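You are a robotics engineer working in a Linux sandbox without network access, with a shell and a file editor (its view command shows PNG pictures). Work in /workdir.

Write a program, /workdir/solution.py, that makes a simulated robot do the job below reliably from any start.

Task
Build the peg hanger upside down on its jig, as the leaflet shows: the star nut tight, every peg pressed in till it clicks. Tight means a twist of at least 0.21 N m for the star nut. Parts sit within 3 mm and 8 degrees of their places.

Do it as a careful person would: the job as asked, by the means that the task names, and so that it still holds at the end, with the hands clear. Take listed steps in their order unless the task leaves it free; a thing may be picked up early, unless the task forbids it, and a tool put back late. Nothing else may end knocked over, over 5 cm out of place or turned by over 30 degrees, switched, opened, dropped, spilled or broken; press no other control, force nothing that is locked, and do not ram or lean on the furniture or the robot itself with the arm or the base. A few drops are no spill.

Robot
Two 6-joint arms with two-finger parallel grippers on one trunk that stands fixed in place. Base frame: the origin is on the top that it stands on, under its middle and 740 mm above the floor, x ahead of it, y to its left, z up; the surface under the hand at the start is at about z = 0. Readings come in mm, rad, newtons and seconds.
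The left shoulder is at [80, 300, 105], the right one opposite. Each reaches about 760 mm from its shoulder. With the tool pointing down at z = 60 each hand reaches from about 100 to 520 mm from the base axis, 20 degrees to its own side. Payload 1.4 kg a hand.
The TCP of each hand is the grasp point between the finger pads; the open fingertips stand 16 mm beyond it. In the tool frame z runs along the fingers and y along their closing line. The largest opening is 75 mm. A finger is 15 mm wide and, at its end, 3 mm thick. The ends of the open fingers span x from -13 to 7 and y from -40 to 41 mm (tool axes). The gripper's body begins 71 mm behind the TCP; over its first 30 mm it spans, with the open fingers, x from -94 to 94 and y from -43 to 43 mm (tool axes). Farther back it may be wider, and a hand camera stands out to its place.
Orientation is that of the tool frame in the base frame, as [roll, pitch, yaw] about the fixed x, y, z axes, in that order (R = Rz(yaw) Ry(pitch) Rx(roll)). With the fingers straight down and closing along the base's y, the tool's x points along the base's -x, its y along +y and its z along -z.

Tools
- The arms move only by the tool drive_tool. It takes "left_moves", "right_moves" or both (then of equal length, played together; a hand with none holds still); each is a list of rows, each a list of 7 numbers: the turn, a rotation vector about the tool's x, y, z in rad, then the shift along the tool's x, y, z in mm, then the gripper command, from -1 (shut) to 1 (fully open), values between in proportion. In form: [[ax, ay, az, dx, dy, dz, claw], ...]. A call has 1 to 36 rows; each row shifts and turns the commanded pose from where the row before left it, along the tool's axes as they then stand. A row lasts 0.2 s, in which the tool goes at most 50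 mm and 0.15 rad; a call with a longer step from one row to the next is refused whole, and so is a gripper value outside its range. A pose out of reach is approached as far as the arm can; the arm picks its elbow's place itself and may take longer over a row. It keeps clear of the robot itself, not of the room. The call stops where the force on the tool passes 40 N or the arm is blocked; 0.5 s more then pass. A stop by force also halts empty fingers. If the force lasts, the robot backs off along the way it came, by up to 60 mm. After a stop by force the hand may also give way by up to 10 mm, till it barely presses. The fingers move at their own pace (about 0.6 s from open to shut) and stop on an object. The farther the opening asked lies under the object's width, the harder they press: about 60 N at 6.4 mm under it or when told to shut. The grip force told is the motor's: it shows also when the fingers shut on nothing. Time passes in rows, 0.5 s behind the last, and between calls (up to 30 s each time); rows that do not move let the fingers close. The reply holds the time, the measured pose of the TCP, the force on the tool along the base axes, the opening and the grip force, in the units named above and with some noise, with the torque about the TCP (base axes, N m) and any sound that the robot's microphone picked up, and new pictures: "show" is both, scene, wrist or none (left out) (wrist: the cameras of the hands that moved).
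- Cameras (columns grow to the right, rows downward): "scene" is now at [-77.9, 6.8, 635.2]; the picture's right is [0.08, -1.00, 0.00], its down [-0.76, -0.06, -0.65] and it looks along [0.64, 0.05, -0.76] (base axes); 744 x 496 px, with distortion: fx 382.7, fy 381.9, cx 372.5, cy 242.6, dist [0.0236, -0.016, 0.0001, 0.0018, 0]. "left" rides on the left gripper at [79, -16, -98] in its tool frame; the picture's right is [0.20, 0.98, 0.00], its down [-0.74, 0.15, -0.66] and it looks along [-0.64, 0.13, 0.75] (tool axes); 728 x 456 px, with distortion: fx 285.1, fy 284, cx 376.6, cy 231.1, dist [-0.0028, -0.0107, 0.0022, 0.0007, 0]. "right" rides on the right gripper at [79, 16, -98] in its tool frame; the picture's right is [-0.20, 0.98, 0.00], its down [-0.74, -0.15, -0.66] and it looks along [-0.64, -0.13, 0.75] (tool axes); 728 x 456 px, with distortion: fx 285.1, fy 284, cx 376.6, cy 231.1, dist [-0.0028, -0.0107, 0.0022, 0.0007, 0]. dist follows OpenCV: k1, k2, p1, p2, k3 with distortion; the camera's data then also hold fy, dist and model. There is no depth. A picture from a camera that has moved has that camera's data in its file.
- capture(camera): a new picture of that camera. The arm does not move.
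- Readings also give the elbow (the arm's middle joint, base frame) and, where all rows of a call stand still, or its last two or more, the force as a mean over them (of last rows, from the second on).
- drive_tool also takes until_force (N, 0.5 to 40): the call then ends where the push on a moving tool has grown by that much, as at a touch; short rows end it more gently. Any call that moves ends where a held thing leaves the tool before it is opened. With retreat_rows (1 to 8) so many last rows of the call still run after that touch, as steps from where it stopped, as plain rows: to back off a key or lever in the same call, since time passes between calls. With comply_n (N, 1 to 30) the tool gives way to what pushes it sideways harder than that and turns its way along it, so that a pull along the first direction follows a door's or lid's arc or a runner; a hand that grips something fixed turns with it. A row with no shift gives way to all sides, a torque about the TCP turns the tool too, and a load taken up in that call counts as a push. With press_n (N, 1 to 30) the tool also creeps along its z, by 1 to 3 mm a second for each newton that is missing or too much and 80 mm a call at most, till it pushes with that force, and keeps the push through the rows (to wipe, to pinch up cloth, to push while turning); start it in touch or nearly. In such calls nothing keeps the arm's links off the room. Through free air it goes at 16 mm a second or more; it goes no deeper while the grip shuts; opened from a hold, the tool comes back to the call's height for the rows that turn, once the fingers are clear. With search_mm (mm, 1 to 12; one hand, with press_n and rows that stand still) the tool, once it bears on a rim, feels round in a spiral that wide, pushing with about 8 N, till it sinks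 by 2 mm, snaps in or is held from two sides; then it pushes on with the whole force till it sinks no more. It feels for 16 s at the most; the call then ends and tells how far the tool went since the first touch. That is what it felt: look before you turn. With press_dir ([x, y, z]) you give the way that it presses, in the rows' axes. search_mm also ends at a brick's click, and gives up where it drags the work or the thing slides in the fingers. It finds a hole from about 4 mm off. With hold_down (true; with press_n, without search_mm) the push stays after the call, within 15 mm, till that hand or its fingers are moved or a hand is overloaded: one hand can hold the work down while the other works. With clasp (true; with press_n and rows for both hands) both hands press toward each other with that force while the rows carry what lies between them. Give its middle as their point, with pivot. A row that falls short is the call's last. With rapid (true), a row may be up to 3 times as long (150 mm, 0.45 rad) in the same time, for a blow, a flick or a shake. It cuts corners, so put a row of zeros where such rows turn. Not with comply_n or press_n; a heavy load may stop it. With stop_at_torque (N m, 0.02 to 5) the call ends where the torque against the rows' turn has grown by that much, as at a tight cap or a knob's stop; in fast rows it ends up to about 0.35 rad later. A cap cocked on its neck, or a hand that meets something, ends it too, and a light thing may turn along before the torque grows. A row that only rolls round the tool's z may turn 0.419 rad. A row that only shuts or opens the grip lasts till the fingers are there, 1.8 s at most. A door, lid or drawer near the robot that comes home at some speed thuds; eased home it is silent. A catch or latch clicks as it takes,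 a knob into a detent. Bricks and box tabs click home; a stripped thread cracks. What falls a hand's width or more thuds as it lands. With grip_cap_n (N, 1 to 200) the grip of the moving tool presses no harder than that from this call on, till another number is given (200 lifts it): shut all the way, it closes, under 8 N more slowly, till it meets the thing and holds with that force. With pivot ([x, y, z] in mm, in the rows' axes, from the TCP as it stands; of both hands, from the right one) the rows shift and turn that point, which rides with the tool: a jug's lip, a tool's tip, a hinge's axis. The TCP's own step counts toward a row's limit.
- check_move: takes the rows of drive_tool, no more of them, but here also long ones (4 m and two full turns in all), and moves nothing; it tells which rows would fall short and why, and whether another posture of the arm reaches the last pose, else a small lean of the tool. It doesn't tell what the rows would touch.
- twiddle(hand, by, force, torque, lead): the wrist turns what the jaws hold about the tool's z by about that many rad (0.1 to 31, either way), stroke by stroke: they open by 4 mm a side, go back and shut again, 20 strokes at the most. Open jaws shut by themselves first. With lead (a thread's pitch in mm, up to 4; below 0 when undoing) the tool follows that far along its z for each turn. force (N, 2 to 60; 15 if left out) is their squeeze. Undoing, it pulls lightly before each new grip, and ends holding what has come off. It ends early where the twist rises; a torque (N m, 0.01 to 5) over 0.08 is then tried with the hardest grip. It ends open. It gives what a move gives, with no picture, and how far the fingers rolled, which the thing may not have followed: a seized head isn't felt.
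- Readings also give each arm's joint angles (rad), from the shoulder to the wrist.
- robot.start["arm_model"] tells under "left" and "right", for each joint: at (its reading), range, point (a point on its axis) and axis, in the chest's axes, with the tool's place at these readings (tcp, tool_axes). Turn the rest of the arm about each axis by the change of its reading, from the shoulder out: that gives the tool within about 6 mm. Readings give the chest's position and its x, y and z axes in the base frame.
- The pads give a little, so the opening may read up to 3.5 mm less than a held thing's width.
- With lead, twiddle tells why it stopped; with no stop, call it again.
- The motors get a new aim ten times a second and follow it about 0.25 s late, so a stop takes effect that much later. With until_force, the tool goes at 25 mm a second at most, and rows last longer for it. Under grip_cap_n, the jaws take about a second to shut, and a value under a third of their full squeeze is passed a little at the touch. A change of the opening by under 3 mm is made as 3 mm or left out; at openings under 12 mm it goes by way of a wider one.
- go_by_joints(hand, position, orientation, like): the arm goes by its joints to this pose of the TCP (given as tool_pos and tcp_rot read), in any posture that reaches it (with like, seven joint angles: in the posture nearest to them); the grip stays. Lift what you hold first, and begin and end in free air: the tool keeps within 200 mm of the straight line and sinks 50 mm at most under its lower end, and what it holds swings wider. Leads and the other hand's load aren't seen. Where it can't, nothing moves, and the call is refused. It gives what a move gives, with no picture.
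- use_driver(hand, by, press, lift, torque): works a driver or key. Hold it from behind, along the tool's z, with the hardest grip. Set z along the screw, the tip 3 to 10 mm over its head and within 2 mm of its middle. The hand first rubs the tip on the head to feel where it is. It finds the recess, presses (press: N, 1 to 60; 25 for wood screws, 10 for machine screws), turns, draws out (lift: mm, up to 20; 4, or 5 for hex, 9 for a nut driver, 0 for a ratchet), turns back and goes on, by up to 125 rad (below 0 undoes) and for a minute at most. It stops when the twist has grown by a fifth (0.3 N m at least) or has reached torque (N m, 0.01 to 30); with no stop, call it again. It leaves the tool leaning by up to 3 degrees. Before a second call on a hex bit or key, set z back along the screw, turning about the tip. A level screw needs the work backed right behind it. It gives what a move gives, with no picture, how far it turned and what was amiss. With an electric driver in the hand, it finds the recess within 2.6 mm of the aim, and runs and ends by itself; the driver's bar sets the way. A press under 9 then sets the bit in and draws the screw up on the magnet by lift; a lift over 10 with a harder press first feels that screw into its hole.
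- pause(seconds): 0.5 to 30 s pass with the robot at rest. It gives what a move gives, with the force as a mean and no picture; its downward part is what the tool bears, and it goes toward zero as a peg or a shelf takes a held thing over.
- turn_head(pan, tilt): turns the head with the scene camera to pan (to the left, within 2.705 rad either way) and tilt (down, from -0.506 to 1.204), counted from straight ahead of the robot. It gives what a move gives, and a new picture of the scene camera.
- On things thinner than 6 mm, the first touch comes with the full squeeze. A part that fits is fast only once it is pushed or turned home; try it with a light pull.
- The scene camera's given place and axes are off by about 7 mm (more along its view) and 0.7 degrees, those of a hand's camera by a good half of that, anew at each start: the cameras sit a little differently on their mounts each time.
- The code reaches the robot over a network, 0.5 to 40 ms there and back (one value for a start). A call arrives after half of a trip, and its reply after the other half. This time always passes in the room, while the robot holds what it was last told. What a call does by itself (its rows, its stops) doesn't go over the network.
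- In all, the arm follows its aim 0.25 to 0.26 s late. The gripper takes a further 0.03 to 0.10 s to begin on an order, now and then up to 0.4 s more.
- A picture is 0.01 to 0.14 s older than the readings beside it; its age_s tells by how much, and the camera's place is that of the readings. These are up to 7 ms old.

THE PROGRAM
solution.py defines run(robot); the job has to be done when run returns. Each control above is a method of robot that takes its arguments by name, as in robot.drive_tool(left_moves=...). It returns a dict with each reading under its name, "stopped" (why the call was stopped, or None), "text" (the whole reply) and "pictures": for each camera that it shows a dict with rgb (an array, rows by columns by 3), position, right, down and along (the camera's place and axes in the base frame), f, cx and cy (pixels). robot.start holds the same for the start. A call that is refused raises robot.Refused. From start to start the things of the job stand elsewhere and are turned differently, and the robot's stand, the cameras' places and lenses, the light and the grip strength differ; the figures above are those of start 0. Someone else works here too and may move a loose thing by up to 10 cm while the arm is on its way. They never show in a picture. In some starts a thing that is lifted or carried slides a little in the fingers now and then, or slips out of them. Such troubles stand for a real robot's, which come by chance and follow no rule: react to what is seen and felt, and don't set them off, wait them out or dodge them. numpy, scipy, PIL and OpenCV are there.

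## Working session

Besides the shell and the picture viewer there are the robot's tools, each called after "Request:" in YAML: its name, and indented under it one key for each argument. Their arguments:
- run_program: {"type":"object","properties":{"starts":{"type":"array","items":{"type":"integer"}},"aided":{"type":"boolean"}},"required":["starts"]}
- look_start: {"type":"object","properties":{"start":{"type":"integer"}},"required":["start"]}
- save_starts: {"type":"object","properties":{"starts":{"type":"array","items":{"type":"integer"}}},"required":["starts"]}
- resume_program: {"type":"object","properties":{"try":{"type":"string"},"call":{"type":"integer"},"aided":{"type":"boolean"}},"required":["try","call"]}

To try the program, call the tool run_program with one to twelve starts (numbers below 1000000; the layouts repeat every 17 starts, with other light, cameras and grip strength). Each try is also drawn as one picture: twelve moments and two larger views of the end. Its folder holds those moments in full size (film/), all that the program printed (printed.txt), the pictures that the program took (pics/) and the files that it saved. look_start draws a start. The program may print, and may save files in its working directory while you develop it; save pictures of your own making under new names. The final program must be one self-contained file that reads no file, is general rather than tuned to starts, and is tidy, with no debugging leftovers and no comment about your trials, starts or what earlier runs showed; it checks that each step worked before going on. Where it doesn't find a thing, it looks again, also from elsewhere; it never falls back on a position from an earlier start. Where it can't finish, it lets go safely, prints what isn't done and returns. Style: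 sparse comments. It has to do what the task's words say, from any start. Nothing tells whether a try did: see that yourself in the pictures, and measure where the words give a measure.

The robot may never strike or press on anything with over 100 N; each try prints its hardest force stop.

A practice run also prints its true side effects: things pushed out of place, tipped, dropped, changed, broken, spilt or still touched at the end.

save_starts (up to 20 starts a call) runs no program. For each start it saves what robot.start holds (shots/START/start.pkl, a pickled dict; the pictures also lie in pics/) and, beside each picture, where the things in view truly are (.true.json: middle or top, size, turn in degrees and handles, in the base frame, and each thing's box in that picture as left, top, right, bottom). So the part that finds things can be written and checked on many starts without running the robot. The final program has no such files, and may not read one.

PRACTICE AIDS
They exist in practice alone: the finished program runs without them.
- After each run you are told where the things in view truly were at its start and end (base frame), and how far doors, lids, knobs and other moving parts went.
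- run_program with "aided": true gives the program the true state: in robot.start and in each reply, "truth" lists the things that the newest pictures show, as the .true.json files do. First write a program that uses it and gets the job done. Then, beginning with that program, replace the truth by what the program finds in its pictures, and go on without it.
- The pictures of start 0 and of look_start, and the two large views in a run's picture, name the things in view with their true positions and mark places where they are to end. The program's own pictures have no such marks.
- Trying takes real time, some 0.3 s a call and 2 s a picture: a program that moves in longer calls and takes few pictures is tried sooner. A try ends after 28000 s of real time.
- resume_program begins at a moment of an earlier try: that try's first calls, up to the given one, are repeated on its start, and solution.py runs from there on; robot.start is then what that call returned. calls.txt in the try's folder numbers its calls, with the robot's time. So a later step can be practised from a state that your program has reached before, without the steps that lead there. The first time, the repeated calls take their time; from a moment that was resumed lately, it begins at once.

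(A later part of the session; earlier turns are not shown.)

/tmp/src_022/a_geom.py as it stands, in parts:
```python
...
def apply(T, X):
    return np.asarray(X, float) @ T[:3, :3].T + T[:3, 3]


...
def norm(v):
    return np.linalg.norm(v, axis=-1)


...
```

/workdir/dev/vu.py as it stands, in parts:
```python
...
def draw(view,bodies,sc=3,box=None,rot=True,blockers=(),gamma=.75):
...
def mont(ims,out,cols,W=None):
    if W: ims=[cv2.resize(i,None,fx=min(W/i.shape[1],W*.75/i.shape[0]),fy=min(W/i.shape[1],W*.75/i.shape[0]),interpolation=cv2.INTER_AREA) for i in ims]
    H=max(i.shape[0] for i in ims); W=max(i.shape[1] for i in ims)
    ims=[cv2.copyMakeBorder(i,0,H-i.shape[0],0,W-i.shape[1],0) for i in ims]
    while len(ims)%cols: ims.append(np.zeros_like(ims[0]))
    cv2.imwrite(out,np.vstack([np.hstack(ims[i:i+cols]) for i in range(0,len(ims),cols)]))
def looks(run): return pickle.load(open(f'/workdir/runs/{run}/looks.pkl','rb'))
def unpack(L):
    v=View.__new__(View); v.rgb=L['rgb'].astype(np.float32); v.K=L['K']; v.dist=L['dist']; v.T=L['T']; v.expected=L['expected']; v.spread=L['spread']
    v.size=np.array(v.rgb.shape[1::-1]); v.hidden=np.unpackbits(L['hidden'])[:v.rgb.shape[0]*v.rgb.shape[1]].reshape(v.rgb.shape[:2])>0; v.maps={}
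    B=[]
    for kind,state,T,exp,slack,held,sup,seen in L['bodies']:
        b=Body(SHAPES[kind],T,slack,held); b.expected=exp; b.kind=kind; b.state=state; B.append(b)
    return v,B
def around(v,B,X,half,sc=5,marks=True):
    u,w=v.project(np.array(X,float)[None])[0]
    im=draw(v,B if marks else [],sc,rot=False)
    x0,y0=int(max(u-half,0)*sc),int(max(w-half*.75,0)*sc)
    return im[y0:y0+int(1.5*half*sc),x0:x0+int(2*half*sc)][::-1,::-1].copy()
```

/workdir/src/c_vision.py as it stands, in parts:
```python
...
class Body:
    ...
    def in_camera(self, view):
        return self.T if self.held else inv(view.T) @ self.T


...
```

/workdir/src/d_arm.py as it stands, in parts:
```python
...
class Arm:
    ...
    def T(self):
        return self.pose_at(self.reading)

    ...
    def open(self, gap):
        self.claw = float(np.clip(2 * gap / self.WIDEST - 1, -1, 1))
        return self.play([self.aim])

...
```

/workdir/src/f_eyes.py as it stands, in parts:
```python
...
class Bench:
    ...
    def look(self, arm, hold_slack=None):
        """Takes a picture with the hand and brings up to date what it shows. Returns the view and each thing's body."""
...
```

Request:
run_program:
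  starts: [21,23,15,16,28,20]

```text
start 21: the program ran to its end; ended at 1635 s after 1453 calls; force stops 0; side effects: none; picture: runs/023_start21/film.png
truly, at the start (base frame, mm): hanger arm middle [276.0, 231.0, 9.0], turned -4.0 degrees; hanger arm middle [271.0, 300.0, 9.0], turned 26.0 degrees; hanger arm middle [311.0, 391.0, 9.0], turned -170.0 degrees; hanger arm middle [303.0, 484.0, 9.0], turned 23.0 degrees; lock disc middle [466.0, 240.0, 9.0], turned -64.0 degrees; large yellow peg middle [169.0, -272.0, 43.0], turned -72.0 degrees; small red peg middle [153.0, -222.0, 34.0], turned -72.0 degrees; large yellow peg middle [203.0, -207.0, 43.0], turned -72.0 degrees; small red peg middle [185.0, -321.0, 34.0], turned -72.0 degrees; large yellow peg middle [253.0, -191.0, 43.0], turned -72.0 degrees; small red peg middle [219.0, -256.0, 34.0], turned -72.0 degrees; large yellow peg middle [284.0, -290.0, 43.0], turned -72.0 degrees; small red peg middle [268.0, -240.0, 34.0], turned -72.0 degrees; star nut middle [418.0, -255.0, 17.0], turned -73.0 degrees; green peg middle [234.0, -306.0, 39.0], turned -72.0 degrees; peg stand middle [219.0, -256.0, 8.0], turned -72.0 degrees
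truly, at the end (base frame, mm): hanger arm middle [257.0, -13.0, 102.0], turned -134.0 degrees; hanger arm middle [382.0, 113.0, 102.0], turned 46.0 degrees; hanger arm middle [257.0, 112.0, 102.0], turned 136.0 degrees; hanger arm middle [383.0, -13.0, 102.0], turned -44.0 degrees; lock disc middle [319.0, 51.0, 116.0], turned -62.0 degrees; large yellow peg middle [383.0, 114.0, 139.0], turned 45.0 degrees; small red peg middle [425.0, 157.0, 131.0], turned 42.0 degrees; large yellow peg middle [257.0, -14.0, 139.0], turned -134.0 degrees; small red peg middle [215.0, -57.0, 131.0], turned 46.0 degrees; large yellow peg middle [383.0, -13.0, 139.0], turned -45.0 degrees; small red peg middle [426.0, -55.0, 130.0], turned -45.0 degrees; large yellow peg middle [256.0, 113.0, 139.0], turned -46.0 degrees; small red peg middle [213.0, 155.0, 131.0], turned 135.0 degrees; star nut middle [320.0, 50.0, 141.0], turned -53.0 degrees; green peg middle [320.0, 51.0, 182.0], turned 47.0 degrees; peg stand middle [223.0, -258.0, 8.0], turned -74.0 degrees
Trying again: the star nut is not where it was
Trying again: the star nut is not to be found
Trying again: the yellow peg is not where it was
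Trying again: the yellow peg is not where it was
Trying again: the yellow peg is not where it was
Trying again: the yellow peg is not where it was
Trying again: out of the right arm's reach
Trying again: the yellow peg is not where it was
Trying again: the yellow peg is not where it was
Trying again: the yellow peg is not where it was
Trying again: the yellow peg does not go into the stand
Trying again: cannot make out the red peg in the hand
Trying again: cannot make out the red peg in the hand
Trying again: cannot make out the red peg in the hand
Trying again: the red peg does not click in
Trying again: out of the left arm's reach
The peg hanger is built.

start 23: the program ran to its end; ended at 1125 s after 971 calls; force stops 0; side effects: none; picture: runs/023_start23/film.png
truly, at the start (base frame, mm): hanger arm middle [281.0, 243.0, 9.0], turned -3.0 degrees; hanger arm middle [240.0, 293.0, 9.0], turned -9.0 degrees; hanger arm middle [273.0, 380.0, 9.0], turned 170.0 degrees; hanger arm middle [229.0, 466.0, 9.0], turned -17.0 degrees; lock disc middle [466.0, 314.0, 9.0], turned -110.0 degrees; large yellow peg middle [245.0, -226.0, 43.0], turned -55.0 degrees; small red peg middle [215.0, -184.0, 34.0], turned -55.0 degrees; large yellow peg middle [258.0, -154.0, 43.0], turned -55.0 degrees; small red peg middle [275.0, -269.0, 34.0], turned -55.0 degrees; large yellow peg middle [300.0, -124.0, 43.0], turned -55.0 degrees; small red peg middle [288.0, -196.0, 34.0], turned -55.0 degrees; large yellow peg middle [360.0, -209.0, 43.0], turned -55.0 degrees; small red peg middle [330.0, -166.0, 34.0], turned -55.0 degrees; star nut middle [532.0, -146.0, 17.0], turned -79.0 degrees; green peg middle [318.0, -239.0, 39.0], turned -55.0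 degrees; peg stand middle [288.0, -196.0, 8.0], turned -55.0 degrees
truly, at the end (base frame, mm): hanger arm middle [386.0, -10.0, 102.0], turned -42.0 degrees; hanger arm middle [260.0, -16.0, 102.0], turned -132.0 degrees; hanger arm middle [255.0, 110.0, 102.0], turned 138.0 degrees; hanger arm middle [380.0, 115.0, 102.0], turned 48.0 degrees; lock disc middle [320.0, 51.0, 116.0], turned -165.0 degrees; large yellow peg middle [381.0, 116.0, 139.0], turned 45.0 degrees; small red peg middle [421.0, 160.0, 131.0], turned 48.0 degrees; large yellow peg middle [387.0, -10.0, 139.0], turned -43.0 degrees; small red peg middle [220.0, -61.0, 131.0], turned 48.0 degrees; large yellow peg middle [254.0, 111.0, 139.0], turned -44.0 degrees; small red peg middle [432.0, -50.0, 131.0], turned -43.0 degrees; large yellow peg middle [260.0, -17.0, 139.0], turned 49.0 degrees; small red peg middle [210.0, 152.0, 131.0], turned -43.0 degrees; star nut middle [320.0, 50.0, 141.0], turned -70.0 degrees; green peg middle [320.0, 50.0, 182.0], turned -44.0 degrees; peg stand middle [288.0, -197.0, 8.0], turned -55.0 degrees
Trying again: the hanger arm is not where it was
Trying again: the lock disc does not go down on its seat
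Trying again: the lock disc does not go down on its seat
The peg hanger is built.

start 15: the program ran to its end; ended at 326 s after 225 calls; force stops 0; side effects: none; picture: runs/023_start15/film.png
truly, at the start (base frame, mm): hanger arm middle [523.0, 191.0, 9.0], turned -44.0 degrees; hanger arm middle [377.0, 271.0, 9.0], turned -39.0 degrees; hanger arm middle [636.0, 281.0, 9.0], turned 136.0 degrees; hanger arm middle [563.0, 241.0, 9.0], turned -39.0 degrees; lock disc middle [674.0, 125.0, 9.0], turned -131.0 degrees; large yellow peg middle [125.0, -61.0, 43.0], turned -102.0 degrees; small red peg middle [136.0, -10.0, 34.0], turned -102.0 degrees; large yellow peg middle [187.0, -20.0, 43.0], turned -102.0 degrees; small red peg middle [115.0, -112.0, 34.0], turned -102.0 degrees; large yellow peg middle [238.0, -31.0, 43.0], turned -102.0 degrees; small red peg middle [176.0, -71.0, 34.0], turned -102.0 degrees; large yellow peg middle [217.0, -133.0, 43.0], turned -102.0 degrees; small red peg middle [227.0, -82.0, 34.0], turned -102.0 degrees; star nut middle [257.0, -214.0, 17.0], turned -144.0 degrees; green peg middle [166.0, -122.0, 39.0], turned -102.0 degrees; hanger hub middle [332.0, 92.0, 72.0], turned -90.0 degrees
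truly, at the end (base frame, mm): hanger arm middle [333.0, 4.0, 102.0], turned -90.0 degrees; hanger arm middle [377.0, 271.0, 9.0], turned -39.0 degrees; hanger arm middle [245.0, 93.0, 102.0], turned 180.0 degrees; hanger arm middle [422.0, 93.0, 102.0], turned 0.0 degrees; lock disc middle [674.0, 125.0, 9.0], turned -131.0 degrees; large yellow peg middle [125.0, -61.0, 43.0], turned -102.0 degrees; small red peg middle [136.0, -10.0, 34.0], turned -102.0 degrees; large yellow peg middle [187.0, -20.0, 43.0], turned -102.0 degrees; small red peg middle [115.0, -112.0, 34.0], turned -102.0 degrees; large yellow peg middle [238.0, -31.0, 43.0], turned -102.0 degrees; small red peg middle [176.0, -71.0, 34.0], turned -102.0 degrees; large yellow peg middle [217.0, -133.0, 43.0], turned -102.0 degrees; small red peg middle [227.0, -82.0, 34.0], turned -102.0 degrees; star nut middle [257.0, -214.0, 17.0], turned -144.0 degrees; green peg middle [166.0, -122.0, 39.0], turned -102.0 degrees; hanger hub middle [333.0, 93.0, 72.0], turned -90.0 degrees
Trying again: the hanger arm is not where it seemed to be
Trying again: the hanger arm is not to be found
Trying again: no hand can get at the hanger arm
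Trying again: no hand can get at the hanger arm
Trying again: no hand can get at the hanger arm
Trying again: no hand can get at the hanger arm
Trying again: no hand can get at the hanger arm
Trying again: no hand can get at the hanger arm
Trying again: no hand can get at the hanger arm
Trying again: no hand can get at the hanger arm
Trying again: no hand can get at the hanger arm
Trying again: no hand can get at the hanger arm
Trying again: no hand can get at the hanger arm
Not done: hanger arm, lock disc, star nut, tightening the star nut, yellow peg, yellow peg, yellow peg, yellow peg, red peg, red peg, red peg, red peg, green peg

start 16: the program ran to its end; ended at 53 s after 33 calls; force stops 0; side effects: none; picture: runs/023_start16/film.png
truly, at the start (base frame, mm): hanger arm middle [481.0, 301.0, 9.0], turned -68.0 degrees; hanger arm middle [542.0, 402.0, 9.0], turned -70.0 degrees; hanger arm middle [618.0, 433.0, 9.0], turned 140.0 degrees; hanger arm middle [687.0, 460.0, 9.0], turned -32.0 degrees; lock disc middle [739.0, 201.0, 9.0], turned -132.0 degrees; large yellow peg middle [186.0, 49.0, 43.0], turned -115.0 degrees; small red peg middle [208.0, 96.0, 34.0], turned -115.0 degrees; large yellow peg middle [255.0, 74.0, 43.0], turned -115.0 degrees; small red peg middle [164.0, 2.0, 34.0], turned -115.0 degrees; large yellow peg middle [302.0, 52.0, 43.0], turned -115.0 degrees; small red peg middle [233.0, 27.0, 34.0], turned -115.0 degrees; large yellow peg middle [258.0, -42.0, 43.0], turned -115.0 degrees; small red peg middle [280.0, 5.0, 34.0], turned -115.0 degrees; star nut middle [379.0, -105.0, 17.0], turned -131.0 degrees; green peg middle [211.0, -20.0, 39.0], turned -115.0 degrees; leaflet middle [579.0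, -139.0, 133.0], turned -132.0 degrees
truly, at the end (base frame, mm): hanger arm middle [542.0, 402.0, 9.0], turned -70.0 degrees; hanger arm middle [618.0, 433.0, 9.0], turned 140.0 degrees; hanger arm middle [687.0, 460.0, 9.0], turned -32.0 degrees; lock disc middle [739.0, 201.0, 9.0], turned -132.0 degrees; large yellow peg middle [186.0, 49.0, 43.0], turned -115.0 degrees; small red peg middle [208.0, 96.0, 34.0], turned -115.0 degrees; large yellow peg middle [255.0, 74.0, 43.0], turned -115.0 degrees; small red peg middle [164.0, 2.0, 34.0], turned -115.0 degrees; large yellow peg middle [302.0, 52.0, 43.0], turned -115.0 degrees; small red peg middle [233.0, 27.0, 34.0], turned -115.0 degrees; large yellow peg middle [258.0, -42.0, 43.0], turned -115.0 degrees; small red peg middle [280.0, 5.0, 34.0], turned -115.0 degrees; star nut middle [379.0, -105.0, 17.0], turned -131.0 degrees; green peg middle [211.0, -20.0, 39.0], turned -115.0 degrees; hanger hub middle [403.0, 163.0, 72.0], turned -90.0 degrees; leaflet middle [579.0, -139.0, 133.0], turned -132.0 degrees
Trying again: out of reach
Trying again: out of reach
Trying again: out of reach
Trying again: out of reach
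Trying again: out of reach
Trying again: out of reach
Trying again: out of reach
Trying again: out of reach
Trying again: out of reach
Trying again: out of reach
Not done: hanger arm, hanger arm, hanger arm, hanger arm, lock disc, star nut, tightening the star nut, yellow peg, yellow peg, yellow peg, yellow peg, red peg, red peg, red peg, red peg, green peg

start 28: the program ran to its end; ended at 1238 s after 1009 calls; force stops 0; side effects: none; picture: runs/023_start28/film.png
truly, at the start (base frame, mm): hanger arm middle [326.0, 223.0, 9.0], turned -9.0 degrees; hanger arm middle [306.0, 289.0, 9.0], turned -11.0 degrees; hanger arm middle [215.0, 372.0, 9.0], turned -156.0 degrees; hanger arm middle [427.0, 439.0, 9.0], turned -14.0 degrees; lock disc middle [476.0, 241.0, 9.0], turned -97.0 degrees; large yellow peg middle [188.0, -249.0, 43.0], turned -127.0 degrees; small red peg middle [220.0, -208.0, 34.0], turned -127.0 degrees; large yellow peg middle [261.0, -239.0, 43.0], turned -127.0 degrees; small red peg middle [157.0, -291.0, 34.0], turned -127.0 degrees; large yellow peg middle [303.0, -271.0, 43.0], turned -127.0 degrees; small red peg middle [230.0, -281.0, 34.0], turned -127.0 degrees; large yellow peg middle [240.0, -354.0, 43.0], turned -127.0 degrees; small red peg middle [271.0, -312.0, 34.0], turned -127.0 degrees; star nut middle [442.0, -276.0, 17.0], turned -97.0 degrees; green peg middle [199.0, -322.0, 39.0], turned -127.0 degrees; peg stand middle [230.0, -281.0, 8.0], turned -127.0 degrees
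truly, at the end (base frame, mm): hanger arm middle [381.0, -13.0, 102.0], turned -45.0 degrees; hanger arm middle [257.0, -13.0, 102.0], turned -134.0 degrees; hanger arm middle [257.0, 114.0, 102.0], turned 134.0 degrees; hanger arm middle [383.0, 112.0, 102.0], turned 45.0 degrees; lock disc middle [319.0, 51.0, 116.0], turned -132.0 degrees; large yellow peg middle [382.0, -13.0, 139.0], turned -45.0 degrees; small red peg middle [425.0, -55.0, 131.0], turned -45.0 degrees; large yellow peg middle [257.0, 115.0, 139.0], turned -46.0 degrees; small red peg middle [157.0, -291.0, 34.0], turned -127.0 degrees; large yellow peg middle [383.0, 113.0, 139.0], turned -136.0 degrees; small red peg middle [215.0, 158.0, 131.0], turned -46.0 degrees; large yellow peg middle [256.0, -13.0, 139.0], turned -130.0 degrees; small red peg middle [214.0, -56.0, 130.0], turned -134.0 degrees; star nut middle [319.0, 50.0, 141.0], turned -73.0 degrees; green peg middle [198.0, -322.0, 39.0], turned -127.0 degrees; peg stand middle [229.0, -281.0, 8.0], turned -127.0 degrees
Trying again: the red peg is not where it was
Trying again: the red peg is not where it was
Trying again: the red peg is not where it was
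Trying again: the right arm was stopped on its way
Trying again: the red peg is not where it was
Trying again: the red peg is not where it was
Trying again: the right arm was stopped on its way
Trying again: the red peg is not where it was
Trying again: the right arm was stopped on its way
Not done: red peg, green peg

start 20: the program ran to its end; ended at 1015 s after 918 calls; force stops 0; side effects: none; picture: runs/023_start20/film.png
truly, at the start (base frame, mm): hanger arm middle [319.0, -109.0, 9.0], turned 2.0 degrees; hanger arm middle [334.0, 24.0, 9.0], turned -1.0 degrees; hanger arm middle [334.0, 79.0, 9.0], turned 178.0 degrees; hanger arm middle [308.0, 180.0, 9.0], turned 0.0 degrees; lock disc middle [460.0, -62.0, 9.0], turned -110.0 degrees; large yellow peg middle [253.0, -540.0, 43.0], turned -80.0 degrees; small red peg middle [243.0, -489.0, 34.0], turned -80.0 degrees; large yellow peg middle [295.0, -479.0, 43.0], turned -80.0 degrees; small red peg middle [262.0, -591.0, 34.0], turned -80.0 degrees; large yellow peg middle [346.0, -470.0, 43.0], turned -80.0 degrees; small red peg middle [304.0, -530.0, 34.0], turned -80.0 degrees; large yellow peg middle [364.0, -572.0, 43.0], turned -80.0 degrees; small red peg middle [355.0, -521.0, 34.0], turned -80.0 degrees; star nut middle [491.0, -453.0, 17.0], turned -107.0 degrees; green peg middle [313.0, -582.0, 39.0], turned -80.0 degrees; peg stand middle [304.0, -530.0, 8.0], turned -80.0 degrees
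truly, at the end (base frame, mm): hanger arm middle [258.0, -314.0, 102.0], turned -133.0 degrees; hanger arm middle [384.0, -313.0, 102.0], turned -43.0 degrees; hanger arm middle [257.0, -188.0, 102.0], turned 137.0 degrees; hanger arm middle [383.0, -187.0, 102.0], turned 47.0 degrees; lock disc middle [321.0, -250.0, 116.0], turned -121.0 degrees; large yellow peg middle [383.0, -186.0, 139.0], turned 53.0 degrees; small red peg middle [217.0, -359.0, 131.0], turned -132.0 degrees; large yellow peg middle [384.0, -314.0, 139.0], turned -44.0 degrees; small red peg middle [424.0, -142.0, 131.0], turned 48.0 degrees; large yellow peg middle [257.0, -314.0, 139.0], turned -132.0 degrees; small red peg middle [428.0, -355.0, 131.0], turned -43.0 degrees; large yellow peg middle [256.0, -187.0, 139.0], turned -43.0 degrees; small red peg middle [213.0, -146.0, 131.0], turned -44.0 degrees; star nut middle [320.0, -250.0, 141.0], turned -139.0 degrees; green peg middle [321.0, -250.0, 182.0], turned -47.0 degrees; hanger hub middle [320.0, -250.0, 72.0], turned -47.0 degrees
The peg hanger is built.
```

```bash
cd /workdir; cat > dev/tr.sh <<'E'
#!/bin/bash
# tr.sh run [lo hi]
awk -F'[][]' -v lo=${2:-0} -v hi=${3:-99999} '$2>=lo && $2<=hi' /workdir/runs/$1/trace.txt | egrep -v "track miss|look#|settle|hold moved|^\[[0-9]+\] +\. " | cut -c1-${W:-230}
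E
cat > dev/tf.sh <<'E'
#!/bin/bash
awk -F'[][]' -v lo=${2:-0} -v hi=${3:-99999} '$2>=lo && $2<=hi' /workdir/runs/$1/trace.txt | cut -c1-${W:-200}
E
chmod +x dev/*.sh; for s in 21 23 15 16 28 20; do tail -1 runs/023_start$s/trace.txt; done; dev/tr.sh 023_start21
```

```text
[1453] real 1822
[971] real 1445
[225] real 300
[33] real 45
[1009] real 1391
[918] real 1425
[3] survey hub[329, 53, 0]45 jig[329, 53, 0]45 leaflet[570, -38, 0]-2 stand[226, -254, 0]18 yellow[176, -270, 15]18 yellow[210, -204, 15]18 yellow[291, -287, 15]18 yellow[259, -188, 15]18 red[192, -319, 15]18 red[160, -220, 15]18 
[10] calibrated right [-0.4  0.5  0.4  2.2 -0.7  0.6] [-0.7  0.2  2.4  0.4  0.1 -0.3] hub [314.8  49.6] 44.2
[18] calibrated left [ 0.1 -0.7  1.3 -1.9 -2.8  3.1] [ 1.0  1.1 -4.6 -0.0 -0.1  0.1] hub [323.6  42.4] 43.6
[28] PICK left bar[219, 267, 0]24 lean 5 w 16 at [34.5  0.0 18.0] heading 0 real 41
[56]    feel_in left 0.0
[59]    seated bar [ 0.7 -0.3  0.1  0.3  0.1 -0.2]
[59] PICK left bar[254, 450, 0]22 lean 15 w 16 at [33.5  0.0 18.8] heading 0 real 70
[86]    feel_in left 0.5
[89]    seated bar [ 0.9 -0.1  0.2  0.1 -0.1 -0.2]
[89] PICK left bar[381, 388, 0]-171 lean 10 w 16 at [38.0 -0.0 18.5] heading 180 real 99
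[115]    feel_in left 0.4
[118]    seated bar [-0.1  0.1  0.2 -0.2  0.2 -0.3]
[118] PICK left bar[223, 227, 0]-5 lean 10 w 16 at [34.0  0.0 18.5] heading 0 real 126
[130] PUT DOWN [132.5  91.5   0.0] -90 0
[144] PICK right bar[135, 90, 0]-90 lean 10 w 16 at [38.0 -0.0 18.5] heading 180 real 156
[193]    feel_in left -0.2
[196]    seated bar [-1.2  0.5 -0.3 -0.1  0.1  0.1]
[196] PICK left disc[474, 227, 0]2 lean 15 w 26 at [-2.2  1.3 23.4] heading -30 real 208
[238]    feel_in left 0.0
[241]    seated disc [ 1.2  0.1 -0.1 -0.3 -0.1  0.0]
[241] PICK right nut[416, -269, 0]52 lean 20 w 33 at [-1.5  2.6 18.9] heading -60 real 259
[245] TROUBLE the star nut is not where it was
[245] SEEK nut[416, -269, 0]52 
[291] TROUBLE the star nut is not to be found
[291] SEEK nut[416, -269, 0]52 fell
[298] seek ends None nut[408, -271, 0]-14
[298] PICK right nut[408, -271, 0]-14 lean 20 w 33 at [-3.0  0.0 18.9] heading 0 real 324
[325]    feel_in left 7.9
[328]    seated nut [ 0.0  0.7  8.3  0.6 -0.1  1.1]
[328] SPANNER left 15 15 -105 h 8.3
[447]    ASSEMBLY screwed False 1.0 hu[ 0.1 -0.0  0.0]-3.5 ba[26.7 -1.8 93.9]-0.1 ba[ 2.1 26.8 93.9]-0.4 ba[ -2.0 -26.6  93.8]-1.2 ba[-27.1   1.9  93.8]-0.7 di[  0.2   0.6 107.7]-39.6 nu[ -0.3  -0.5 126.1]4.0
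[449] STRAIGHTEN bar[342, 55, 94]43 
[461] straighten ends None bar[342, 55, 94]41
[461] STRAIGHTEN bar[304, 59, 94]133 
[473] straighten ends None bar[305, 59, 94]131
[473] STRAIGHTEN bar[338, 17, 94]-48 
[486] straighten ends None bar[338, 17, 94]-49
[486] STRAIGHTEN bar[300, 21, 94]-137 
[498] straighten ends None bar[300, 20, 94]-139
[549]    ASSEMBLY screwed True 0.2 hu[-0.1  0.0  0.1]-3.6 ba[26.6 -2.0 93.9]-2.3 ba[ 2.1 26.4 93.9]-2.7 ba[ -2.1 -26.5  93.9]-2.6 ba[-27.2   2.1  93.9]-2.2 di[  0.3   0.4 107.7]-39.6 nu[ -0.3  -0.2 125.3]13.3
[557]    ASSEMBLY squared hu[0.9 0.4 0.0]-0.5 ba[27.5 -0.4 93.9]0.7 ba[ 1.6 26.8 93.8]0.1 ba[ -0.4 -26.6  93.9]1.0 ba[-25.9   1.1  93.8]1.0 di[  1.1   0.7 107.6]-36.0 nu[  1.0  -0.4 125.2]21.4
[564] PICK right yellow[247, -199, 15]108 lean 15 w 13.7 at [ 0.0  2.5 31.7] heading -90 real 784
[604]     drive_tool None ['heard: snap']
[606]    PRESS True height 0.4
[608] PICK right yellow[158, -279, 15]106 lean -30 w 16 at [-2.1  0.0 42.3] heading 180 real 847
[613] TROUBLE the yellow peg is not where it was
[613] SEEK yellow[157, -278, 15]106 
[615] follow_stand True stand[213, -267, 0]-74
[619] seek ends None yellow[159, -279, 14]106
[619] PICK right yellow[159, -279, 14]106 lean -30 w 16 at [-2.1  0.0 42.3] heading 180 real 861
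[624] TROUBLE the yellow peg is not where it was
[624] SEEK yellow[157, -278, 14]106 fell
[633] seek ends None yellow[158, -278, 15]107
[633] PICK right yellow[158, -278, 15]107 lean -30 w 16 at [-2.1  0.0 42.3] heading 180 real 881
[638] TROUBLE the yellow peg is not where it was
[638] SEEK yellow[157, -277, 14]105 fell
[647] seek ends None yellow[158, -278, 15]106
[647] PICK right yellow[158, -278, 15]106 lean -30 w 16 at [-2.1  0.0 42.3] heading 180 real 901
[652] TROUBLE the yellow peg is not where it was
[652] SEEK yellow[158, -277, 15]105 fell
[661] seek ends None yellow[158, -279, 14]106
[661] PICK right yellow[194, -214, 15]105 lean 15 w 16 at [-2.5  0.0 31.7] heading 0 real 920
[703]     drive_tool None ['heard: snap']
[705]    PRESS True height 0.6
[707] PICK right yellow[272, -300, 15]107 lean 30 w 16 at [ 3.9 -0.0 30.8] heading 180 real 988
[723] TROUBLE out of the right arm's reach
[724] PUT DOWN [ 271.7 -301.1   15.0] 152 0
[745]    feel_in left 0.5
[750] PICK right yellow[157, -279, 15]105 lean -30 w 16 at [-2.1  0.0 42.3] heading 180 real 1035
[755] TROUBLE the yellow peg is not where it was
[755] SEEK yellow[158, -277, 15]105 fell
[764] seek ends None yellow[158, -279, 15]106
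[764] PICK right yellow[158, -279, 15]106 lean -30 w 16 at [-2.1  0.0 42.3] heading 180 real 1053
[769] TROUBLE the yellow peg is not where it was
[769] SEEK yellow[158, -277, 14]105 fell
[778] seek ends None yellow[159, -279, 13]106
[778] PICK right yellow[159, -279, 13]106 lean -30 w 16 at [-2.1  0.0 42.3] heading 180 real 1070
[783] TROUBLE the yellow peg is not where it was
[783] SEEK yellow[159, -277, 13]106 fell
[792] seek ends None yellow[158, -278, 14]106
[792] PICK right yellow[274, -300, 15]154 lean 20 w 13.7 at [ 0.0  3.0 31.4] heading -90 real 1087
[833]     drive_tool None ['heard: snap']
[835]    PRESS True height 0.2
[837] MAKE_WAY yellow[161, -279, 17]105 fell
[837] PICK right yellow[161, -279, 17]105 lean -10 w 16 at [-0.1  0.0 42.7] heading 180 real 1149
[850] PUT DOWN [ 277.1 -302.5   15.0] 148 0
[976]    feel_in left 10.2
[976] TROUBLE the yellow peg does not go into the stand
[977] PUT DOWN [ 246.1 -204.0   15.0] -122 0
[1027]    feel_in left 0.9
[1032] PICK left yellow[251, -202, 15]-122 lean 30 w 13.7 at [-0.0 -3.9 30.8] heading 90 real 1294
[1070]     drive_tool None ['heard: snap']
[1072]    PRESS True height 0.1
[1074] PICK right red[179, -331, 15]106 lean 15 w 16 at [ 2.5 -0.0 25.0] heading 180 real 1355
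[1115]     drive_tool None ['heard: snap']
[1117]    PRESS True height 0.5
[1119] PICK left red[150, -230, 15]108 lean 30 w 16 at [ 3.9 -0.0 32.0] heading 180 real 1404
[1175]     drive_tool None ['heard: snap']
[1177]    PRESS True height 0.1
[1179] PICK right red[266, -254, 15]105 lean 35 w 16 at [-4.3  0.0 31.6] heading 0 real 1478
[1195] TROUBLE cannot make out the red peg in the hand
[1197] TROUBLE cannot make out the red peg in the hand
[1199] TROUBLE cannot make out the red peg in the hand
[1199] PUT DOWN [ 262.5 -251.4   15.0] -33 0
[1233]    feel_in left 0.7
[1238] PICK right red[263, -253, 15]-32 lean 25 w 11.75 at [-0.0 -3.4 24.5] heading 90 real 1525
[1286]    PRESS False height 11.4
[1286] TROUBLE the red peg does not click in
[1315]     drive_tool None ['heard: snap']
[1317]    PRESS True height 0.8
[1319] PICK left red[213, -265, 15]103 lean 30 w 16 at [ 3.9 -0.0 24.2] heading 180 real 1632
[1323] TROUBLE out of the left arm's reach
[1323] PICK left red[217, -268, 15]105 lean 35 w 16 at [ 4.3 -0.0 31.6] heading 180 real 1638
[1388]     drive_tool None ['heard: snap']
[1390]    PRESS True height -0.3
[1392] PICK right green[230, -320, 15]102 lean 25 w 16 at [ 3.4 -0.0 28.0] heading 180 real 1727
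[1448]     drive_tool None ['heard: snap']
[1450]    PRESS True height -0.2
[1453]    ASSEMBLY end hu[ 0.2 -0.0  0.0]-0.8 ye1.1 ye0.7 ye0.4 ye0.6 re0.8 re1.0 re1.0 re0.5 gr-0.8 ba[27.8  0.2 93.8]0.7 ba[ 0.9 26.6 93.8]0.5 ba[ -0.3 -26.6  93.9]0.6 ba[-27.2   1.7  93.8]0.7 di[  0.8   0.5 107.6]-35.9 nu[  0.4
[1453] real 1822
```

```bash
cd /workdir && dev/tf.sh 023_start21 241 260 | grep -v track; dev/tf.sh 023_start21 607 620 | grep -v track; dev/tf.sh 023_start21 1179 1199 | grep -v track; cat > dev/show.py <<'E'
exec(open('/workdir/dev/vu.py').read())
# show.py run look[:kind[:half]] ...
L=looks(sys.argv[1]); ims=[]
for a in sys.argv[2:]:
    p=a.split(':'); v,B=unpack(L[int(p[0])])
    if len(p)==1: im=draw(v,B,1)
    else:
        kind=p[1].rstrip('*'); c=[b for b in B if b.kind.startswith(kind) and b.held==p[1].endswith('*')]
        b=min(c,key=lambda b:norm(b.in_camera(v)[:3,3])); half=int(p[2]) if len(p)>2 else 90
        im=around(v,B,apply(v.T@b.in_camera(v),b.shape.middle),half,max(2,round(300/half)))
    ims.append(im)
mont(ims,'/tmp/s.png',3 if len(ims)>4 else 2,640)
E
```

```text
[241] look#39 l cam [-0.2 -0.1 -0.4 -0.0  0.0  0.0] hu:0.64/114 ji:0.79/120 st:0.77/15 ye:0.79/66 re:0.72/37 ba:0.84/158 ba:0.90/48 ba:0.83/60 ba:0.89/140 di:0.75/204
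[241]    seated disc [ 1.2  0.1 -0.1 -0.3 -0.1  0.0]
[241] PICK right nut[416, -269, 0]52 lean 20 w 33 at [-1.5  2.6 18.9] heading -60 real 259
[245] look#40 r cam [-0.0 -0.2  0.0  0.0 -0.0 -0.0] nu:0.19/163
[245] TROUBLE the star nut is not where it was
[245] SEEK nut[416, -269, 0]52 
[250] look#41 r cam [ 0.1  0.5 -0.5 -0.2  0.0  0.0] nu:0.21/169
[253] look#42 r cam [ 0.9  0.8 -0.2 -0.2  0.1  0.0] ji:0.25/17 ba:0.32/18
[254] look#43 r cam [ 0.5  1.4 -0.4 -0.3 -0.1 -0.1] ji:0.35/18 ba:0.35/18 nu:0.24/197
[257] look#44 r cam [ 0.0 -0.0 -0.0  0.0 -0.0  0.0] st:0.64/14
[258] look#45 r cam [ 0.0 -0.0 -0.0  0.0  0.0  0.0] st:0.69/14 nu:0.00/190
[258]    . inspect False nut[416, -268, 0]40
[608] PICK right yellow[158, -279, 15]106 lean -30 w 16 at [-2.1  0.0 42.3] heading 180 real 847
[611] look#95 r cam [ 0.7  0.5 -1.4 -0.0  0.5  0.2] ji:0.27/9 st:0.81/78 ye:0.81/40 ye:0.67/54 re:0.73/42 re:0.69/36 re:0.71/31 gr:0.64/64
[613] look#96 r cam [ 0.1  0.3 -0.6  0.0  0.2  0.1] st:0.82/76 ye:0.54/13 ye:0.68/44 ye:0.79/86 re:0.61/42 re:0.68/46 re:0.70/20 re:0.83/39 gr:0.31/18
[613] TROUBLE the yellow peg is not where it was
[613] SEEK yellow[157, -278, 15]106 
[615] follow_stand True stand[213, -267, 0]-74
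[618] look#97 r cam [ 0.6  0.7  0.3 -0.3  0.2  0.2] st:0.82/68 ye:0.83/72 ye:0.78/104 re:0.76/78 re:0.68/38 re:0.79/80 re:0.75/54 gr:0.77/97
[619] look#98 r cam [ 0.0  0.1 -0.1  0.1  0.0  0.0] st:0.82/68 ye:0.70/66 ye:0.83/72 ye:0.79/104 re:0.75/78 re:0.72/37 re:0.79/80 re:0.76/54 gr:0.78/97
[619]    . inspect True yellow[159, -279, 14]106
[619] seek ends None yellow[159, -279, 14]106
[619] PICK right yellow[159, -279, 14]106 lean -30 w 16 at [-2.1  0.0 42.3] heading 180 real 861
[1179] PICK right red[266, -254, 15]105 lean 35 w 16 at [-4.3  0.0 31.6] heading 0 real 1478
[1183] look#183 r cam [-1.3  0.4 -1.5  0.1 -0.5 -0.3] ji:0.60/96 st:0.82/50 ye:0.60/85 ye:0.57/68 re:0.63/10 re:0.79/106 re:0.74/105 gr:0.50/17 ba:0.69/95 ba:0.59/38
[1185] look#184 r cam [-0.5  0.2 -0.5  0.1 -0.1 -0.1] ji:0.64/71 st:0.80/54 ye:0.66/82 ye:0.58/26 re:0.72/37 re:0.77/130 re:0.76/109 gr:0.80/70 ba:0.59/54 ba:0.53/26
[1189]    settle True miss [0.5 0.1 0.9] lag [-0.5  1.7  4.0 -1.4 -0.4  4.2]
[1190]    . shut 15.4 58.4
[1193] look#185 r cam [-0.3 -0.9  0.3 -0.1  0.1 -0.0] ji:0.68/41 st:0.79/54 ye:0.60/55 ye:0.57/48 re:0.78/136 gr:0.73/80 ba:0.69/65 ba:0.47/14 re*:0.70/114
[1193]       hold moved (tool axes) [-0.8 -0.3 -0.7] [-1.6 -2.1  0.3] part at [-240.7 -173.2   59.5] [ 2.9 -1.0 60.3]
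[1195] look#186 r cam [ 1.7  0.6  1.7 -0.2  0.3  0.2] ji:0.21/20 ye:0.53/135 ba:0.54/73
[1195]       hold moved (tool axes) [0.0 0.0 0.0] [0.0 0.0 0.0] part at [ -5.5 153.2 157.1] [-0.4 -4.2 91.4]
[1195] TROUBLE cannot make out the red peg in the hand
[1197] look#187 r cam [-0.6 -1.7  0.4  0.1  0.0  0.2] ji:0.14/18 ye:0.77/125 ba:0.81/58
[1197]       hold moved (tool axes) [0.0 0.0 0.0] [0.0 0.0 0.0] part at [  1.5 151.5 155.6] [-1.0 -4.3 90.7]
[1197] TROUBLE cannot make out the red peg in the hand
[1199] look#188 r cam [-0.4 -0.7 -0.2  0.2 -0.0  0.0] ji:0.21/18 ye:0.77/123 ba:0.82/57
[1199]       hold moved (tool axes) [0.0 0.0 0.0] [0.0 0.0 0.0] part at [  2.7 153.2 157.6] [-1.4 -4.7 90.3]
[1199] TROUBLE cannot make out the red peg in the hand
[1199] PUT DOWN [ 262.5 -251.4   15.0] -33 0
```

```bash
cd /workdir && python dev/show.py 023_start21 40 41:nut 43:nut 95 96 186 && cp /tmp/s.png /tmp/s1.png
```

```text
(no output)
```

View /tmp/s1.png

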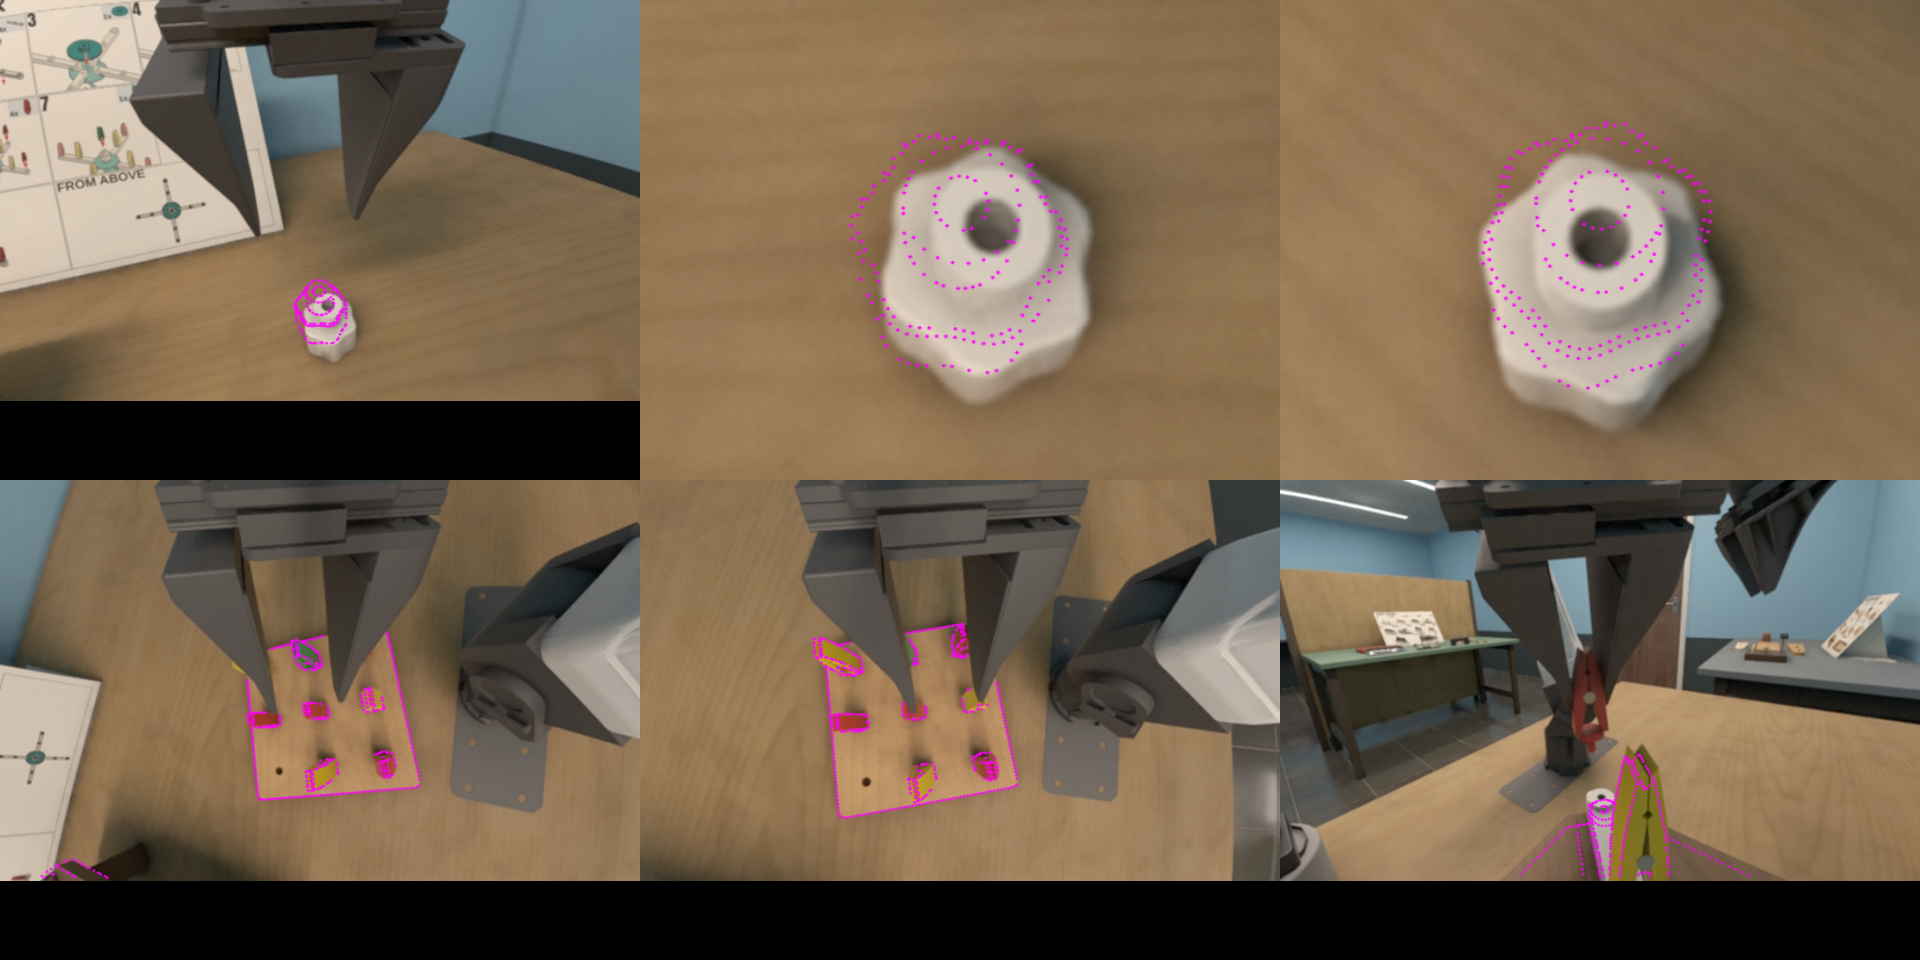

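```bash
cd /workdir && dev/tf.sh 023_start21 719 724; dev/tf.sh 023_start21 1319 1323; dev/tf.sh 023_start21 1254 1318 | egrep "dab|rim|PRESS|settle|hold"; dev/tf.sh 023_start21 850 1027 | egrep "dab|rim|PRESS|hold"
```

```text
[721] look#123 r cam [ 0.3 -0.2 -0.0  0.1 -0.0  0.1] st:0.79/40 ye:0.73/173 re:0.80/113 re:0.83/149 re:0.80/107 gr:0.79/146 ye*:0.75/90
[721]       hold moved (tool axes) [ 1.2 -0.1 -1.5] [ 0.3 -0.7  0.4] part at [-267.3 -216.0   58.3] [ 0.1  1.2 63.4]
[723] look#124 r cam [ 0.7 -0.3 -1.1  0.2  0.2 -0.0] ji:0.68/84 ye:0.74/31 ba:0.80/131 ye*:0.72/87
[723]       hold moved (tool axes) [-0.0  0.2 -0.3] [-0.4 -1.2 -0.4] part at [ 88.0   1.6 158.2] [   8.1    0.9 -177.9]
[723] TROUBLE out of the right arm's reach
[724] PUT DOWN [ 271.7 -301.1   15.0] 152 0
[1319] PICK left red[213, -265, 15]103 lean 30 w 16 at [ 3.9 -0.0 24.2] heading 180 real 1632
[1323] look#205 l cam [ 0.1 -2.2 -0.1  0.4  0.0  0.1] st:0.79/38 re:0.76/102 gr:0.65/58
[1323] TROUBLE out of the left arm's reach
[1323] PICK left red[217, -268, 15]105 lean 35 w 16 at [ 4.3 -0.0 31.6] heading 180 real 1638
[1258]       hold moved (tool axes) [-0.1  0.0  0.0] [ 0.0 -0.3 -0.0] part at [ -1.0 152.4 123.9] [ -0.1  -0.4 -89.0]
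[1259]    settle True miss [ 0.4  0.4 -0.5] lag [-2.5 -6.0  3.1 -7.8 -2.3  0.7]
[1262]    . dab off [0.12, 0.64, -1.2] F [ 1.7 11.0  6.1]
[1263]       hold moved (tool axes) [0.0 0.0 0.1] [ 0.1  0.5 -0.0] part at [ -2.0 145.0 120.4] [  0.4   0.2 -89.3]
[1263]    . rim off [1.46, -3.62, -0.0]
[1267]    settle True miss [-0.5  0.4  0.1] lag [ 1.9  9.7 -7.9  5.0 -1.5 -0.6]
[1268]       hold moved (tool axes) [-0.0 -0.0 -0.0] [-0.0 -0.0  0.0] part at [ -0.3 147.7 125.2] [  0.4  -0.2 -89.3]
[1272]    settle False miss [-0.2  0.4 -1.7] lag [ 2.9  4.4  2.1  0.4 -6.1 -4.4]
[1275]    . dab off [0.61, 0.23, 0.19] F [1.0 3.1 3.8]
[1286]    PRESS False height 11.4
[1289]       hold moved (tool axes) [-0.1 -0.1  0.2] [ 0.2 -0.1  0.0] part at [ -4.3 150.6 156.0] [ -0.1  -0.2 -88.8]
[1294]       hold moved (tool axes) [-0.0 -0.0  0.4] [-0.0  0.8  0.1] part at [ -0.6 150.2 128.6] [ -0.0   0.5 -89.2]
[1297]    settle True miss [0.9 0.1 0.1] lag [  0.8  -2.8  -7.9   2.9 -11.2  -2.5]
[1300]    . dab off [1.84, 0.2, -0.8] F [1.0 3.8 1.4]
[1301]       hold moved (tool axes) [-0.2  0.0  0.3] [-0.2 -0.3  0.0] part at [  0.9 143.8 120.9] [  1.1  -0.3 -89.4]
[1301]    . rim off [4.65, -2.83, -0.0]
[1304]    settle True miss [-0.8  0.4  0.7] lag [ 2.6  9.8 -4.4  3.7 -1.8 -1.6]
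[1305]       hold moved (tool axes) [-0.0 -0.0 -0.0] [-0.0 -0.0  0.0] part at [ -0.9 147.8 125.5] [  0.2  -0.1 -89.6]
[1307]    settle True miss [-0.2 -0.2  0.2] lag [ 0.3 10.2 -1.5  0.1  2.7 -2.2]
[1310]    . dab off [0.99, -0.9, -2.07] F [-1.5 -6.5  1.3]
[1317]    PRESS True height 0.8
[850]       hold moved (tool axes) [ 1.0 -0.4  1.0] [ 0.0 -0.2  0.4] part at [-334.1 -124.9   60.1] [ 0.5  1.4 62.2]
[852]       hold moved (tool axes) [0.1 0.1 0.2] [0.0 0.1 0.2] part at [-263.6 -222.4   61.2] [ -0.3  -0.2 105.6]
[857]       hold moved (tool axes) [-0.1  0.1  0.1] [-0.1 -0.0  0.1] part at [-264.2 -222.7   29.0] [ -0.1  -0.2 106.2]
[862]    . dab off [0.64, -0.74, 0.67] F [2.5 0.5 4.8]
[863]       hold moved (tool axes) [ 0.0 -0.0  0.1] [ 0.0  0.1 -0.1] part at [-269.4 -224.0   25.6] [ -0.3  -0.1 105.8]
[863]    . rim off [-3.05, -3.25, 0.0]
[869]    . dab off [1.38, -0.46, 0.08] F [ 2.6 -0.8  5.4]
[874]    . dab off [0.37, -1.16, 0.05] F [-3.9  2.1  2.5]
[883]    . dab off [-0.48, -0.7, -0.1] F [ 1.2 -0.3  4.2]
[889]    . dab off [1.84, -0.58, 0.21] F [ 3.9 -0.9  4.5]
[898]    . dab off [1.03, -0.21, 0.33] F [ 6.6 -0.9  5.1]
[906]    . dab off [1.1, -0.53, -0.04] F [0.8 0.4 4.4]
[911]    . dab off [1.16, -0.16, -0.1] F [1.0 0.1 5.0]
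[918]    . dab off [1.01, 0.35, -0.11] F [ 0.4 -0.3  3.6]
[925]    . dab off [-0.77, 0.2, 0.18] F [ 2.0 -0.6  4.8]
[931]    . dab off [1.26, -0.44, 0.14] F [ 2.2 -0.4  3.0]
[937]    . dab off [-0.39, 1.1, 0.14] F [-0.7 -1.3  1.8]
[943]    . dab off [1.42, -0.36, 0.04] F [1.0 0.4 5.3]
[951]    . dab off [0.8, -0.79, 0.21] F [ 2.6 -0.2  4.6]
[957]    . dab off [2.83, -1.24, 0.1] F [0.3 0.5 3.6]
[966]    . dab off [0.89, -1.1, -0.26] F [ 4.7 -1.2  6.2]
[971]    . dab off [1.19, -0.52, 0.1] F [4.3 0.1 4.6]
[976]    . dab off [2.43, -0.57, 0.23] F [ 0.9 -1.0  5.0]
[979]       hold moved (tool axes) [-0.0 -0.0 -0.1] [-0.1 -0.2 -0.4] part at [-218.1 -131.6   58.7] [   0.9    0.2 -163.9]
[984]       hold moved (tool axes) [ 0.0  0.2 -0.1] [-0.1 -0.0 -0.3] part at [-216.4 -131.9   28.2] [   0.1    0.3 -163.9]
[989]    . dab off [0.57, 0.81, 0.02] F [3.4 3.6 8.9]
[990]       hold moved (tool axes) [ 0.0  0.0 -0.2] [-0.0 -0.2 -0.3] part at [-215.6 -135.5   25.3] [   0.3    0.2 -163.9]
[990]    . rim off [3.13, -2.61, 0.0]
[998]    . dab off [1.92, 1.81, 0.56] F [2.5 1.9 4.3]
[1007]    . dab off [0.68, -0.09, 0.05] F [1.9 1.6 5.5]
[1015]    . dab off [1.67, 1.43, 0.34] F [1.7 1.8 3.7]
[1024]    . dab off [0.37, 0.28, -3.59] F [ 0.6  0.1 -0.1]
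```

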